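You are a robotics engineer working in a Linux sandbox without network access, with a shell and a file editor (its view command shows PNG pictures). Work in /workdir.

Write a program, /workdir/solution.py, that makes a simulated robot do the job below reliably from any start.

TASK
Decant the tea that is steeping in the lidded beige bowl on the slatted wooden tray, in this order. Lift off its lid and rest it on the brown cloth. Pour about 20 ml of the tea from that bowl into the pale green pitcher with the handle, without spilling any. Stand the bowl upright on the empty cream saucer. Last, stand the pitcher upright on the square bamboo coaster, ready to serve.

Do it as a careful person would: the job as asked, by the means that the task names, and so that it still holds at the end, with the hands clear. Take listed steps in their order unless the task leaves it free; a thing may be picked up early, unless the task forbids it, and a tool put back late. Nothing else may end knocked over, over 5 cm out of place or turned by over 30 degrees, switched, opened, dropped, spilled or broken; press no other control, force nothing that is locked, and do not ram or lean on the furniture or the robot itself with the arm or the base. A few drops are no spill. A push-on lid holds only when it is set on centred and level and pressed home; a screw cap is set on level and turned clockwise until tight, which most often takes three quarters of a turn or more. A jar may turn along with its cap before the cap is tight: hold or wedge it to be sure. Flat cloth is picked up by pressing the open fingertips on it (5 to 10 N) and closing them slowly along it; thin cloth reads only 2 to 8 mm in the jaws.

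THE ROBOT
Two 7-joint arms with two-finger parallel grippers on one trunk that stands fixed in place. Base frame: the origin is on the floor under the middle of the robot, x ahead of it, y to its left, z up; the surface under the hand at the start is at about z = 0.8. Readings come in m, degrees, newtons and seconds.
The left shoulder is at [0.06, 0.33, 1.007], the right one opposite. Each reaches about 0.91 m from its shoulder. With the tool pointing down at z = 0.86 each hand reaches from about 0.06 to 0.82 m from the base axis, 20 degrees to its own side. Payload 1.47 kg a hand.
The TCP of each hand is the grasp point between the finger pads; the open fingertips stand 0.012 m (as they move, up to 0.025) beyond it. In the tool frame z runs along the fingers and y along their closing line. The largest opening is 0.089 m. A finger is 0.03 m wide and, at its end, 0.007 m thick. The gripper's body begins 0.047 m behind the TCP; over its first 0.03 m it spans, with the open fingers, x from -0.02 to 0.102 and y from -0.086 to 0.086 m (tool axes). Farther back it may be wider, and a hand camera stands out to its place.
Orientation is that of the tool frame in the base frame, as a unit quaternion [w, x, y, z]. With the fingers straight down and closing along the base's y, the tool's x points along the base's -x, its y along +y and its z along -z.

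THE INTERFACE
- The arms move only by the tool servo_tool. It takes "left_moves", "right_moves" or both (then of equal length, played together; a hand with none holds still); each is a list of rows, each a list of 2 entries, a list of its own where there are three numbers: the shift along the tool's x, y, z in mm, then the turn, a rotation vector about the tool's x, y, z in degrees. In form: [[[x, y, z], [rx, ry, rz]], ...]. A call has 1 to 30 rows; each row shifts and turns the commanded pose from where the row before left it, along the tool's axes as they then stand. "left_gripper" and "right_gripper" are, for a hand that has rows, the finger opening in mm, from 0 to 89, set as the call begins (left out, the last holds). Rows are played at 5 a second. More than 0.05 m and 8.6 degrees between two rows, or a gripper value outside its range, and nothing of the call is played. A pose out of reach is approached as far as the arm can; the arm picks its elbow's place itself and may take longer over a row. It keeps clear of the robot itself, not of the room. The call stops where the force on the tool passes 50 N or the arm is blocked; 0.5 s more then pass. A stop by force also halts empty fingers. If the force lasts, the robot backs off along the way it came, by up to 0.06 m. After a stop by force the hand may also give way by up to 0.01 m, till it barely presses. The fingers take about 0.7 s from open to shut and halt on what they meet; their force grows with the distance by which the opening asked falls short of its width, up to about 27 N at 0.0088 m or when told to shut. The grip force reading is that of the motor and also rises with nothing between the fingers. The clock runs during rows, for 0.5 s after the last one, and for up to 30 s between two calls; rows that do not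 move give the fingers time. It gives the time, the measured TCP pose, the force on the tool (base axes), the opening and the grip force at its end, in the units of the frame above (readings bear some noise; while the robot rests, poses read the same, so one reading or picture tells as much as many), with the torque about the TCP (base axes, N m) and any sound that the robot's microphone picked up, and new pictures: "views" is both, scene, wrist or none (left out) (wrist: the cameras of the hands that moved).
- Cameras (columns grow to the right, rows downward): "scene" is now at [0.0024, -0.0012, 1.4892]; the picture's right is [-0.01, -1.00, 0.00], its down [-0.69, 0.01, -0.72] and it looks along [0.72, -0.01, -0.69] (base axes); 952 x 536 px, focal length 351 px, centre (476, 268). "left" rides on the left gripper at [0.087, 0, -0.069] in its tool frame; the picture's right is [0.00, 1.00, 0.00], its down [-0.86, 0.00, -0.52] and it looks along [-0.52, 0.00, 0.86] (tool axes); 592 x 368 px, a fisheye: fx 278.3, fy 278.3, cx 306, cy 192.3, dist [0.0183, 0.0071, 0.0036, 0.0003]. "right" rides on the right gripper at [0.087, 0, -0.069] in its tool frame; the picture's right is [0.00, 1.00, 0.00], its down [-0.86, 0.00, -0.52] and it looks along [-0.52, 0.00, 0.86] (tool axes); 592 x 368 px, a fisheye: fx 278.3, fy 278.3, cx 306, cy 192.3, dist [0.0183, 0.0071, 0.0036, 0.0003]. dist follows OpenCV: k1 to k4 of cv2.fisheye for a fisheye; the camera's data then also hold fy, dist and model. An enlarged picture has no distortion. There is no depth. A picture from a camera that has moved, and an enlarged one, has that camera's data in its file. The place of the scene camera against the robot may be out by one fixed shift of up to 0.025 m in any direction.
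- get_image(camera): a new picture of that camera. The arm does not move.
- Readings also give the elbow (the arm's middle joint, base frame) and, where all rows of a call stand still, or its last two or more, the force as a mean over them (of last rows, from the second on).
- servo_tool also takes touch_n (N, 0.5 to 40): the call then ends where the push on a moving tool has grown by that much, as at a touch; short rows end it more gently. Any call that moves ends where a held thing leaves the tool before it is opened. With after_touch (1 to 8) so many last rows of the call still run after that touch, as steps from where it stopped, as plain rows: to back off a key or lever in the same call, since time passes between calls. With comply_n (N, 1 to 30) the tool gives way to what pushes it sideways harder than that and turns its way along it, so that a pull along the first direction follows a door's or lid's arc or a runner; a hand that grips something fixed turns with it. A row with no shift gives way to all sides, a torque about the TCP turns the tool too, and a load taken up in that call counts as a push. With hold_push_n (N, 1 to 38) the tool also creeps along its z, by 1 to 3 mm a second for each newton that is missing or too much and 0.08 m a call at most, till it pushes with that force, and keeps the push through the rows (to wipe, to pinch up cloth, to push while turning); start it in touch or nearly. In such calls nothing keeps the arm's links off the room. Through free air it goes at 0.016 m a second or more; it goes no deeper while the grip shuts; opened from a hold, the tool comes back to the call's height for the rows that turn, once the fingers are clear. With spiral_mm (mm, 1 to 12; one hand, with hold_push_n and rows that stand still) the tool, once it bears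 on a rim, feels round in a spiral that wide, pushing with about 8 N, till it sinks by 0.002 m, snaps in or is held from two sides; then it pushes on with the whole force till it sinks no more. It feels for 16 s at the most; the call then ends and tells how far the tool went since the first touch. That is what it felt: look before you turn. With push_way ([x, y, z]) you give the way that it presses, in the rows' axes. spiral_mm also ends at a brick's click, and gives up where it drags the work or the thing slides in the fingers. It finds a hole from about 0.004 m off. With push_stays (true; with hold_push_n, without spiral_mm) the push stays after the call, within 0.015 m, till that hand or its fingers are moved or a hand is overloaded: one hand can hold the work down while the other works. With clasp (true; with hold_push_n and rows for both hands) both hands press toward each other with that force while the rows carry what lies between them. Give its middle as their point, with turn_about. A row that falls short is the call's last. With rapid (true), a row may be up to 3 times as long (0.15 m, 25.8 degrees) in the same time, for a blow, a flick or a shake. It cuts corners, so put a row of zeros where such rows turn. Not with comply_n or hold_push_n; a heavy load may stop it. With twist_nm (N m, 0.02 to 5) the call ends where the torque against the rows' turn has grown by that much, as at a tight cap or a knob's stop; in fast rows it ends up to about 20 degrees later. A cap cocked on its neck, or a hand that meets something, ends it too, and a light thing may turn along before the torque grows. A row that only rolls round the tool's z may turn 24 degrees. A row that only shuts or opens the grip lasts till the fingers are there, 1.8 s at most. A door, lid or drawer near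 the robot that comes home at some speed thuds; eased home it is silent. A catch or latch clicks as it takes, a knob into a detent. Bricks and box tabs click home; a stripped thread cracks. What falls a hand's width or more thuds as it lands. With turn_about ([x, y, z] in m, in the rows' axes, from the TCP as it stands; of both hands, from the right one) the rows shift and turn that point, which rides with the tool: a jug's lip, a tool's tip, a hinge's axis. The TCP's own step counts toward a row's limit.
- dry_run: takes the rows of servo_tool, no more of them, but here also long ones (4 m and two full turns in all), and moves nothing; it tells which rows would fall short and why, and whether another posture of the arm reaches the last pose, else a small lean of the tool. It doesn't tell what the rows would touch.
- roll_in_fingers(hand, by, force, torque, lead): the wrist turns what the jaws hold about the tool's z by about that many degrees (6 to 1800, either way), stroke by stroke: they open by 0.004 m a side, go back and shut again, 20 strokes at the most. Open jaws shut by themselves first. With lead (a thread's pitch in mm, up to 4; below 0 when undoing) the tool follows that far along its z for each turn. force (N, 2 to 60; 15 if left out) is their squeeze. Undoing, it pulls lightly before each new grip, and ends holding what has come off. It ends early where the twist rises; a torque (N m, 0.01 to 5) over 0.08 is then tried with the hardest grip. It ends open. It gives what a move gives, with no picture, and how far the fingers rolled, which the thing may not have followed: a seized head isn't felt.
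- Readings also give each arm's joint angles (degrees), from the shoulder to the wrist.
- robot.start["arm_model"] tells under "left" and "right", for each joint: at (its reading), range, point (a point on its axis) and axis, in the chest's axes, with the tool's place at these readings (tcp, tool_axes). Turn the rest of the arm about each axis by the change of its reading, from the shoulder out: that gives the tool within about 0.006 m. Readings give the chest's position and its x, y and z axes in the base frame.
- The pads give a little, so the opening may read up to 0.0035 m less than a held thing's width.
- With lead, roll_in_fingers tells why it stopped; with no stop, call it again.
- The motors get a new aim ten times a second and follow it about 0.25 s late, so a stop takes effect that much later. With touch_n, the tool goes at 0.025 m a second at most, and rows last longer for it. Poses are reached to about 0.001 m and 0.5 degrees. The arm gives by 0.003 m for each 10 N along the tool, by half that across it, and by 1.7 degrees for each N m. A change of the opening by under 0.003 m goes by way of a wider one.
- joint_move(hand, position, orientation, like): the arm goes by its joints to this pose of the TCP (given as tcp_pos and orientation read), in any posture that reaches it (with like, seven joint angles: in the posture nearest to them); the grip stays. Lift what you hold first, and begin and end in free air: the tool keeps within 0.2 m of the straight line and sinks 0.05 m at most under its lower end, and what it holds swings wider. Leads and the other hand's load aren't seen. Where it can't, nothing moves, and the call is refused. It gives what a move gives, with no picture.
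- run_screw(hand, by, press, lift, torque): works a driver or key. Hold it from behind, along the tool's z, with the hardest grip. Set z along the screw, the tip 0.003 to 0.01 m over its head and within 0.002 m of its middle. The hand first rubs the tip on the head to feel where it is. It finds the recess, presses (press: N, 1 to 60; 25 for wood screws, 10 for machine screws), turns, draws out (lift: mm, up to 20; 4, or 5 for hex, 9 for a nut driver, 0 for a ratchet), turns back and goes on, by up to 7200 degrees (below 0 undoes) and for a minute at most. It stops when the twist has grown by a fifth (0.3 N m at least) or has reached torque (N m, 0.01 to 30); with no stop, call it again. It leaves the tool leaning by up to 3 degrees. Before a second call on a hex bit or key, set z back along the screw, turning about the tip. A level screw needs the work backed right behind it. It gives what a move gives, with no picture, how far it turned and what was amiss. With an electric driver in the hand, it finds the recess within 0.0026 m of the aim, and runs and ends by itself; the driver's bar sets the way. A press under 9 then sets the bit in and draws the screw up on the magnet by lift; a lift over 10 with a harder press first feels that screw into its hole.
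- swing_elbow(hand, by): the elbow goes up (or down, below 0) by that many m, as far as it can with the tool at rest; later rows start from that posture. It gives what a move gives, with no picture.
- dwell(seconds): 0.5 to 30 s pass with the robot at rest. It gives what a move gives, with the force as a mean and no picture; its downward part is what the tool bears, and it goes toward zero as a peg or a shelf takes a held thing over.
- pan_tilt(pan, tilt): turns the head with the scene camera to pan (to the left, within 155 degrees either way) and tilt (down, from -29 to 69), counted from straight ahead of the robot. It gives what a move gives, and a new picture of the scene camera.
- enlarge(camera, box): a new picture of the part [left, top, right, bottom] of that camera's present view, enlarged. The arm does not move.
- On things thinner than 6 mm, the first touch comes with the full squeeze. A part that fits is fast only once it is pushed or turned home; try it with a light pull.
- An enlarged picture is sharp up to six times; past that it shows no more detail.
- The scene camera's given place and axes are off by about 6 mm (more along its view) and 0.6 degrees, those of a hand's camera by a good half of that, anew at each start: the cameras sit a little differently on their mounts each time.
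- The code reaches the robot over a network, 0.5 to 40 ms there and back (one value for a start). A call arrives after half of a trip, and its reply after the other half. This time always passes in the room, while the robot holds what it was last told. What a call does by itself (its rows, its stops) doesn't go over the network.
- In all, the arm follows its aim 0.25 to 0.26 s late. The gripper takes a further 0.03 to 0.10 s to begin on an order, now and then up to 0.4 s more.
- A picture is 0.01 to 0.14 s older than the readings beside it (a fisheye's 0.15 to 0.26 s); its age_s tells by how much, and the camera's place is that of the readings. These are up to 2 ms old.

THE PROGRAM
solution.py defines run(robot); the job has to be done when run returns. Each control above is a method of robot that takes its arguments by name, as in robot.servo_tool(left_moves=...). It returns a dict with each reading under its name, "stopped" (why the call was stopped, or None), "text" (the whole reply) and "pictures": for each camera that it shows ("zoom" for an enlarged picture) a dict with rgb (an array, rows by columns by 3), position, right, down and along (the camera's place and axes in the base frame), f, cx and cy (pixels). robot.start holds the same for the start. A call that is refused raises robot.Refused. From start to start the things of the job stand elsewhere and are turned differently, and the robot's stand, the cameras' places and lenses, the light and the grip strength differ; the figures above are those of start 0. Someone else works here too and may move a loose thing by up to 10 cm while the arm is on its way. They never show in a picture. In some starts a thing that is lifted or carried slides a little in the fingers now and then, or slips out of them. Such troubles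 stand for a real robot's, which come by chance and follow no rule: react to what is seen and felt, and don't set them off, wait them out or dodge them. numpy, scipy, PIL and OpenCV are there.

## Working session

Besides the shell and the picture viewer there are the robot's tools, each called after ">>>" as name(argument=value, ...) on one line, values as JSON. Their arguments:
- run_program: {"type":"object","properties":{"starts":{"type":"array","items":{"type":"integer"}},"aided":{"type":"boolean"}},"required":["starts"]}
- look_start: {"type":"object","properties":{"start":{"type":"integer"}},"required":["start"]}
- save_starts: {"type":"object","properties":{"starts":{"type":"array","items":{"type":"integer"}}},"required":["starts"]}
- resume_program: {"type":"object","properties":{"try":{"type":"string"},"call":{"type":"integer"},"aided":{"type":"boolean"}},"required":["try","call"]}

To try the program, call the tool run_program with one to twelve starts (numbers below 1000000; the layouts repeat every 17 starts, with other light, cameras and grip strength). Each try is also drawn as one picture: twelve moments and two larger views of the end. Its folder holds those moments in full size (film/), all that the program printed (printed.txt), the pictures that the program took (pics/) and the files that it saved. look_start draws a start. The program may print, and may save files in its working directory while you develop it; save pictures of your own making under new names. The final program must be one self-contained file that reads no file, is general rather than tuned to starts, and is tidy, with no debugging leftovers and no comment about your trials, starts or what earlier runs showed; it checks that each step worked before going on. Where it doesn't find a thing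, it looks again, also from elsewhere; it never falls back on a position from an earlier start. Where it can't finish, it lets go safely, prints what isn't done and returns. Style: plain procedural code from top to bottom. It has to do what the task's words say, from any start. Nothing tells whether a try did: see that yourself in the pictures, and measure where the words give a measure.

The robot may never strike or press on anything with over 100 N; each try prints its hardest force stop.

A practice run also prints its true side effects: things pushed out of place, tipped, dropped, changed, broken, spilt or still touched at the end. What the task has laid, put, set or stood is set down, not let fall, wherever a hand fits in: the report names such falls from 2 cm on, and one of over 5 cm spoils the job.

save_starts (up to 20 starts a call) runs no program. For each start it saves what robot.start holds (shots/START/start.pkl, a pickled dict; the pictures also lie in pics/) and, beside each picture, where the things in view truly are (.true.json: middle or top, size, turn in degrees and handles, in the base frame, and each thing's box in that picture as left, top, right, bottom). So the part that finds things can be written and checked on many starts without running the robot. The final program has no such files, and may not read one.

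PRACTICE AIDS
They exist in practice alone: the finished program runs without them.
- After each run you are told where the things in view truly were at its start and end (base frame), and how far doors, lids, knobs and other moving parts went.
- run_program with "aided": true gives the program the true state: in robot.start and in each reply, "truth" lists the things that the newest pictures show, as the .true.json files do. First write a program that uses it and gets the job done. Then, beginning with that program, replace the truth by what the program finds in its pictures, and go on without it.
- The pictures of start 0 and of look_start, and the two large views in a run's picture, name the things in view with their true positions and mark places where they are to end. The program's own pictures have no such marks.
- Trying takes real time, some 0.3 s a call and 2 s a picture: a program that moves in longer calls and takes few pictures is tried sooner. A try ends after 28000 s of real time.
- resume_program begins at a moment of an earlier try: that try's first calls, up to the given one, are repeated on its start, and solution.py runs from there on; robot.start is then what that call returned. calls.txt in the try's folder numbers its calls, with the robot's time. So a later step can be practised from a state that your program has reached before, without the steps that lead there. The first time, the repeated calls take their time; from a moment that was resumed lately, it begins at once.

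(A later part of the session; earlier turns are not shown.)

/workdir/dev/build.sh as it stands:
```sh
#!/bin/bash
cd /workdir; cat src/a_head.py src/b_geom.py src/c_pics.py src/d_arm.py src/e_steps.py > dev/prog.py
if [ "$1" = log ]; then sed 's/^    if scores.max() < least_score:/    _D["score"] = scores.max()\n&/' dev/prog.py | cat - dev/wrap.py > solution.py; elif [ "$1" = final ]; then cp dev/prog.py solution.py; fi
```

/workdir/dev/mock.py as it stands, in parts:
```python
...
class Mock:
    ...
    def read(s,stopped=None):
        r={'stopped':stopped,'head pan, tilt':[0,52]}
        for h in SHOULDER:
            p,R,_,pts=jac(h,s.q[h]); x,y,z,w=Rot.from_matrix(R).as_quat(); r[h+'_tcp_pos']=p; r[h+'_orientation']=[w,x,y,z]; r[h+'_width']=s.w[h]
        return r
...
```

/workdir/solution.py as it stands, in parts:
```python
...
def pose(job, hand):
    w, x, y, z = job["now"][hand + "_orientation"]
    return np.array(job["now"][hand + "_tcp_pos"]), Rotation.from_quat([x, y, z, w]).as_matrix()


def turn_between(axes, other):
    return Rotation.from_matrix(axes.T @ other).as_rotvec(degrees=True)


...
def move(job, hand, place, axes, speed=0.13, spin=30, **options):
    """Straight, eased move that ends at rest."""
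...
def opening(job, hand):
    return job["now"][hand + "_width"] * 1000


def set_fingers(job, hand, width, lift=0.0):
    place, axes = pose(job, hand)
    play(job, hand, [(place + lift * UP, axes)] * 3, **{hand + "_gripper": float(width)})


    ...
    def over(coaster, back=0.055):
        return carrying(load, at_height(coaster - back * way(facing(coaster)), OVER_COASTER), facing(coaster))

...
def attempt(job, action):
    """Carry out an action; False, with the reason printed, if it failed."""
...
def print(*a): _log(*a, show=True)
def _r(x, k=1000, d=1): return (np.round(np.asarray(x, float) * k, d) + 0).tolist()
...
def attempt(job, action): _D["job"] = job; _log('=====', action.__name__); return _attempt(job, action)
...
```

```bash
cd /workdir; cat src/c_pics.py
```

```text
# ---------------------------------------------------------------- pictures

def prepare(raw, carrier):
    """A picture as the finders use it. carrier holds the axes of what the camera is mounted on."""
    tone = np.log(cv2.GaussianBlur(raw["rgb"].astype(np.float32), (0, 0), 0.8) + 4)
    pic = {
        "tone": tone, "hidden": np.zeros(tone.shape[:2], np.uint8), "carrier": carrier,
        "position": np.array(raw["position"], float),
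        "axes": np.column_stack([raw["right"], raw["down"], raw["along"]]),
        "focal": np.array([raw["f"], raw.get("fy", raw["f"])]),
        "middle": np.array([raw["cx"], raw["cy"]]) - 0.5,
        "dist": raw["dist"] if raw.get("model") == "fisheye" else None,
    }
    if pic["dist"] is not None:
        rows, columns = np.indices(tone.shape[:2])
        pic["hidden"][np.hypot(columns - raw["cx"], rows - raw["cy"]) > 1.05 * raw["f"]] = 1
    return pic


def remount(pic, error):
    """The picture with its camera shifted and turned by a mounting error, given in the carrier's axes."""
    return dict(pic, position=pic["position"] + pic["carrier"] @ error[:3],
                axes=Rotation.from_rotvec(pic["carrier"] @ error[3:]).as_matrix() @ pic["axes"])


def project(pic, points):
    d = (points - pic["position"]) @ pic["axes"]
    if pic["dist"] is None:
        scale = 1 / np.maximum(d[..., 2], 1e-3)
    else:
        off = np.hypot(d[..., 0], d[..., 1]) + 1e-9
        angle = np.arctan2(off, d[..., 2])
        scale = angle * np.polyval([*pic["dist"][::-1], 1], angle ** 2) / off
    return pic["middle"] + pic["focal"] * d[..., :2] * scale[..., None]


def read_pixels(pic, pixels):
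    """Log colours at a 2-D array of pixels, and which of them are in view."""
    pixels = np.clip(pixels, -9, 9999).astype(np.float32)
    tone = cv2.remap(pic["tone"], pixels, None, cv2.INTER_LINEAR, borderMode=cv2.BORDER_REPLICATE)
    hidden = cv2.remap(pic["hidden"], pixels, None, cv2.INTER_NEAREST, borderValue=1)
    return tone, hidden == 0


def hide(pic, points):
    """Mark what lies behind the hull of these points as not in view."""
    cv2.fillConvexPoly(pic["hidden"], cv2.convexHull(project(pic, points).astype(np.int32)), 1)


def hide_round(pic, name, foot, up):
    radius, height = THINGS[name].size + 0.005, THINGS[name].height
    hide(pic, np.vstack([foot + share * height * up + radius * spokes(24, up) for share in (0.3, 1)]))


def plan_grid(middle, half, step):
    steps = np.arange(-round(half / step), round(half / step) + 1) * step
    x, y = np.meshgrid(steps, steps, indexing="ij")
    return middle + np.stack([x, y, 0 * x], -1)


def counter_grey(pic):
    """Log colour of the bare counter before the robot, the reference for all colours."""
    tone, seen = read_pixels(pic, project(pic, plan_grid(np.array([0.42, 0.0, COUNTER]), 0.2, 0.005)))
    red, green, blue = tone[seen].T
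    return np.median(green) + np.array([np.median(red - green), 0, np.median(blue - green)], np.float32)


def exposure(pic):
    """How much lighter than the reference the bare counter shows in this picture."""
    tone, seen = read_pixels(pic, project(pic, plan_grid(np.array([0.45, 0.0, COUNTER]), 0.4, 0.005)))
    bare = seen & has_colour(tone, "grey")
    return np.median(tone[bare][:, 1]) if bare.sum() > 200 else 0.0


def has_colour(tone, colour):
    red, blue = tone[..., 0] - tone[..., 1], tone[..., 2] - tone[..., 1]
    values = np.degrees(np.arctan2(red, -blue)), np.hypot(red, blue), tone[..., 1]
    return np.all([(low < v) & (v < high) for v, (low, high) in zip(values, COLOURS[colour])], axis=0)


# ---------------------------------------------------------------- finding things in a picture

def tray_outline(pic):
    """Corners of the largest red patch at the tray's height, or None."""
    grid = plan_grid(np.array([0.6, 0.0, TRAY]), 0.6, 0.005)
    tone, seen = read_pixels(pic, project(pic, grid))
    red = cv2.morphologyEx((has_colour(tone, "red") & seen).astype(np.uint8), cv2.MORPH_CLOSE, np.ones((5, 5)))
    count, labels, stats, _ = cv2.connectedComponentsWithStats(red)
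    areas = stats[1:, cv2.CC_STAT_AREA] * 0.005 ** 2
    if count < 2 or areas.max() < 0.03:
        return None
    return cv2.convexHull(grid[labels == 1 + areas.argmax()][:, :2].astype(np.float32))[:, 0]


def within(outline, grid):
    step = grid[1, 0, 0] - grid[0, 0, 0]
    corners = np.round((outline - grid[0, 0, :2]) / step)[:, ::-1].astype(np.int32)
    return cv2.fillConvexPoly(np.zeros(grid.shape[:2], np.uint8), corners, 1) > 0


def round_scores(pic, grid, name, least_seen):
    """For each grid point, how much of a circle about it looks like the thing's rim.

    A disc ends in an edge; a ring is paler than what lies on both sides of it.
    """
    colour, outline, radius = THINGS[name][:3]
    step = grid[1, 0, 0] - grid[0, 0, 0]
    tone, seen = read_pixels(pic, project(pic, grid))
    coloured, light = has_colour(tone, colour), tone[..., 2].copy()
    hits, views = np.zeros(seen.shape), np.zeros(seen.shape)
    for spoke in spokes(48):
        def at(image, beyond):
            return np.roll(image, np.round(-(radius + beyond) * spoke[:2] / step).astype(int), (0, 1))
        if outline == "ring":
            strength = np.minimum((at(light, 0) - at(light, 0.005)) / 0.2, (at(light, 0) - at(light, -0.006)) / 0.1)
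        else:
            strength = np.abs(at(tone, -step) - at(tone, step)).sum(-1) / 0.5
        in_view = at(seen, 0.004) & at(seen, -max(THINGS[name].insets))
        hits += np.clip(strength, 0, 1) * in_view * np.all([at(coloured, -d) for d in THINGS[name].insets], axis=0)
        views += in_view
    return hits / np.maximum(views, 48 * least_seen)


def square_scores(pic, grid, name, least_seen):
    """For each grid point, how well a square about it has the thing's colour, with bare counter around it."""
    colour, _, half = THINGS[name][:3]
    step = grid[1, 0, 0] - grid[0, 0, 0]
    tone, seen = read_pixels(pic, project(pic, grid))
    coloured, bare, seen = np.float32([has_colour(tone, colour) & seen, has_colour(tone, "grey") & seen, seen])
    offsets = plan_grid(np.zeros(3), 1.42 * (half + 0.015), step)

    def share(image, area):
        weights = area / area.sum()
        return cv2.filter2D(image, -1, weights) / np.maximum(cv2.filter2D(seen, -1, weights), least_seen)

    scores = []
    for turn in np.arange(0, 90, 7.5):
        extent = np.maximum(abs(offsets @ way(turn)), abs(offsets @ way(turn + 90)))
        scores.append(share(coloured, extent < half) * share(bare, (extent >= half) & (extent < half + 0.015)))
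    return np.max(scores, axis=0)


def rim_marks(pic, name, middle, axis, window):
    """Where each spoke crosses the thing's rim, within window of the given circle: (offsets, pixels, normals)."""
    colour, outline, radius = THINGS[name][:3]
    offsets = radius * spokes(96, axis)
    pixels = project(pic, middle + offsets)
    along = np.roll(pixels, -1, 0) - np.roll(pixels, 1, 0)
    normals = unit(along[:, ::-1] * [-1, 1])
    scale = pic["focal"][0] / np.linalg.norm(middle - pic["position"])
    lines = pixels[:, None] + np.arange(-window * scale - 1, window * scale + 1, 0.25)[:, None] * normals[:, None]
    tone, seen = read_pixels(pic, lines)
    if outline == "ring":
        strength = tone[:, 2:-2, 2]
    else:
        inward = read_pixels(pic, lines[:, 2:-2] - 0.003 * scale * normals[:, None])[0]
        light = np.exp(2.2 * tone)  # undoing the gamma keeps a blurred edge in its place
        strength = np.linalg.norm(light[:, 4:] - light[:, :-4], axis=-1) * (0.2 + has_colour(inward, colour))
    best = np.where(seen[:, 4:] & seen[:, :-4], strength, -np.inf).argmax(1) + 2
    keep = read_pixels(pic, pixels[:, None] + np.array([[-2], [2]]) * normals[:, None])[1].all(1)
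    return offsets[keep], lines[np.arange(len(lines)), best][keep], normals[keep]


def misfit(pic, marks, middle, turn=(0, 0, 0)):
    """Pixels by which a circle, turned about its middle, misses its marks."""
    offsets, pixels, normals = marks
    return ((project(pic, middle + offsets @ Rotation.from_rotvec(turn).as_matrix().T) - pixels) * normals).sum(1)


def solve(residuals, start):
    return least_squares(residuals, start, loss="cauchy", f_scale=0.6, x_scale=0.001)


def fit_level_rim(pic, name, middle, free=np.eye(2, 3)):
    """Middle of a level rim, from a near guess that may be off along the free directions."""
    for window in (0.006, 0.003, 0.0015):
        marks = rim_marks(pic, name, middle, UP, window)
        if len(marks[0]) >= 12:
            middle = middle + solve(lambda x: misfit(pic, marks, middle + x @ free), np.zeros(len(free))).x @ free
    return middle


def fit_free_rim(pic, name, middle, axis):
    """Middle and axis of a rim in any pose, from a near guess, and the share of its marks that fit."""
    for window in (0.016, 0.010, 0.006, 0.003, 0.0015):
        marks = rim_marks(pic, name, middle, axis, window)
        if len(marks[0]) < 30:
            return middle, axis, 0.0
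        across = 20 * spokes(4, axis)[:2]
        fit = solve(lambda x: misfit(pic, marks, middle + x[:3], x[3:] @ across), np.zeros(5))
        middle, axis = middle + fit.x[:3], Rotation.from_rotvec(fit.x[3:] @ across).apply(axis)
    return middle, axis, np.mean(abs(fit.fun) < 0.003 * pic["focal"][0])


def find(pic, name, near, reach, tray, shun=()):
    """Middle of the thing's outline, at near's height and within reach of near, or None."""
    _, outline, size, height, _, least_score = THINGS[name]
    wide = reach > 0.2
    grid = plan_grid(near, reach + 1.5 * size, 0.004 if wide else 0.002)
    scores = (square_scores if outline == "square" else round_scores)(pic, grid, name, 0.9 if wide else 0.33)
    scores *= np.linalg.norm(grid - near, axis=-1) <= reach
    scores *= within(tray, grid) == (near[2] - height > (COUNTER + TRAY) / 2)
    for place in shun:
        scores *= np.linalg.norm((grid - place)[..., :2], axis=-1) > size
    best = grid[np.unravel_index(scores.argmax(), scores.shape)]
    if scores.max() < least_score:
        return None
    return best if outline == "square" else fit_level_rim(pic, name, best)


def lid_scores(pics, middles, axes):
    """For each pose of the lid, how much of its edge and of the pale ring of its knob shows where it should."""
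    across = unit(np.cross([0.0, 1.0, 0.0], axes))
    around = spokes(16)[:, :2] @ np.stack([across, np.cross(axes, across)], axis=1)

    def tones(radius, height):
        points = (middles + height * axes)[:, None] + radius * around
        return np.array([read_pixels(pic, project(pic, points))[0] for pic in pics])

    dome, inside, outside = tones(0.029, 0.005), tones(0.035, 0.001), tones(0.039, 0)
    hollow, ring, beside = tones(0.007, 0.02), tones(0.010, 0.02), tones(0.013, 0.02)
    edge = np.clip((abs(inside - outside) - abs(inside - dome)).sum(-1) / 0.4, 0, 1) * has_colour(dome, "beige")
    knob = np.clip((ring - np.maximum(hollow, beside))[..., 1] / 0.08, 0, 1) * has_colour(hollow, "beige")
    return (0.2 + edge.mean((0, 2))) * (knob.mean((0, 2)) + knob.mean(2).max(0))


def find_fallen_lid(pics, near, bowl):
    """Middle and axis of the lid's edge at any height and tilt, from several views, and the score of that pose.

    Poses are drawn at random; the best are kept and varied by less and less.
    """
    def clear_of_bowl(middles):
        off = np.linalg.norm((middles - bowl)[:, :2], axis=1)
        return (off > 0.06) | (middles[:, 2] > bowl[2] - 0.01) & ((off > 0.02) | (middles[:, 2] < bowl[2]))

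    random = np.random.default_rng(0)
    middles = random.uniform(at_height(near - 0.13, COUNTER), at_height(near + 0.13, bowl[2] + 0.015), (400, 300, 3))
    beige = sum(has_colour(read_pixels(pic, project(pic, middles + 0.015 * spoke))[0], "beige")
                for pic in pics for spoke in spokes(6)).ravel()
    middles = middles.reshape(-1, 3)
    middles = np.resize(middles[np.argsort(-beige * clear_of_bowl(middles))[:6000]], (30000, 3))
    if apart(near, bowl) < 0.1:
        middles[:1500] = bowl - 0.006 * UP
    axes = unit(UP + random.normal(0, 0.7, middles.shape) * [1, 1, 0])
    for spread, kept in (0.003, 1000), (0.002, 600), (0.0015, 300), (0.001, 100), (0.0007, 30), (0.0004, 10), (0, 1):
        best = np.argsort(-lid_scores(pics, middles, axes) * clear_of_bowl(middles))[:kept]
        picks = np.resize(best, 10 * kept + 1000)
        shifts, leans = random.normal(0, spread, (2, len(picks), 3)) * (np.arange(len(picks)) >= kept)[:, None]
        middles, axes = middles[picks] + shifts, unit(axes[picks] + leans / 0.03)
    return middles[0], axes[0], lid_scores(pics, middles[:1], axes[:1])[0]


def handle_heading(pic, rim):
    """Direction in which the pitcher's handle stands out, seen from straight above, or None."""
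    headings = np.arange(0, 360, 2.0)
    points = rim - 0.015 * UP + np.array([[r * way(h) for r in np.arange(0.050, 0.066, 0.001)] for h in headings])
    tone, seen = read_pixels(pic, project(pic, points))
    green = (has_colour(tone, "green") & seen).mean(1)
    green = np.mean([np.roll(green, k) for k in range(-3, 4)], axis=0)
    return headings[green.argmax()] if green.max() > 0.15 else None


def tea_volume(pic, rim, axis):
    """Tea in the level bowl: the volume whose surface ends where the wall turns dark, or None."""
    volumes = np.arange(TEA_ML[0], TEA_ML[-1], 0.25)
    middles = rim - np.interp(volumes, TEA_ML, TEA_DEPTH)[:, None, None] * axis
    radii = np.interp(volumes, TEA_ML, TEA_RADIUS)[:, None, None]
    contrast = np.zeros(len(volumes))
    for shift in plan_grid(np.zeros(3), 0.0015, 0.0005).reshape(-1, 3):
        inside, outside = (read_pixels(pic, project(pic, middles + shift + (radii + side) * spokes(60)))[0]
                           for side in (-0.0003, 0.0003))
        step = np.clip(outside[..., 1] - inside[..., 1], 0, 0.2) * has_colour(outside, "wall")
        contrast = np.maximum(contrast, step.mean(1))
    return volumes[contrast.argmax()] if contrast.max() > 0.05 else None
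```

```bash
cd /workdir; cat > dev/exp18.py <<'EOF'


# ======== experiment: the pitcher is let slide during a glide
_glide = glide; _g = {"n": 0, "done": False}
def glide(job, hand, place, axes):
    k = _g["which"]
    last = traceback.extract_stack()[-2]
    kind = 1 if last.name == "sight" else (2 if "over(coaster, 0)" in (last.line or "") or _g.get("sighted") else 0)
    if kind == 1: _g["sighted"] = True
    if not _g["done"] and kind >= k[0]:
        _g["done"] = True
        p, R = pose(job, hand); t = turn_between(R, axes)
        _glide(job, hand, p + k[1] * (place - p), R @ Rotation.from_rotvec(k[1] * t, degrees=True).as_matrix())
        print("INJECT", kind, k)
        hit = move(job, hand, place, axes, speed=0.025, touch_n=1, **{hand + "_gripper": 83})
        print("hit", hit, _r(pose(job, hand)[0] - (p + k[1] * (place - p))))
        set_fingers(job, hand, job["load"][hand]["asked"])
        print("width", opening(job, hand), job["now"][hand + "_force"])
        if hit:
            raise RuntimeError("the pitcher has slid down or met something")
    return _glide(job, hand, place, axes)
def _run(robot):
    job = {"robot": robot, "now": robot.start, "place": {}, "missing": [], "tray": None, "grey": {},
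           "mount": {camera: np.zeros(6) for camera in ("scene", "left", "right")},
           "load": {"right": None, "left": None}}
    key = int(abs(robot.start["right_tcp_pos"][0]) * 1e4 + abs(robot.start["left_tcp_pos"][1]) * 1e4)
    _g["which"] = [(0, 0.4), (1, 0.3), (2, 0.01), (2, 0.2), (2, 0.45), (1, 0.7)][key % 6]
    for step in look_round, stand_pitcher:
        for _ in range(6):
            if attempt(job, step):
                break
            if attempt(job, let_go) or attempt(job, let_go):
                attempt(job, search_again)
        else:
            print("Not done"); return
    print("done")
EOF
dev/build.sh log; cat dev/exp18.py >> solution.py; python -c "import ast;ast.parse(open('solution.py').read())"
```

```text
(no output)
```

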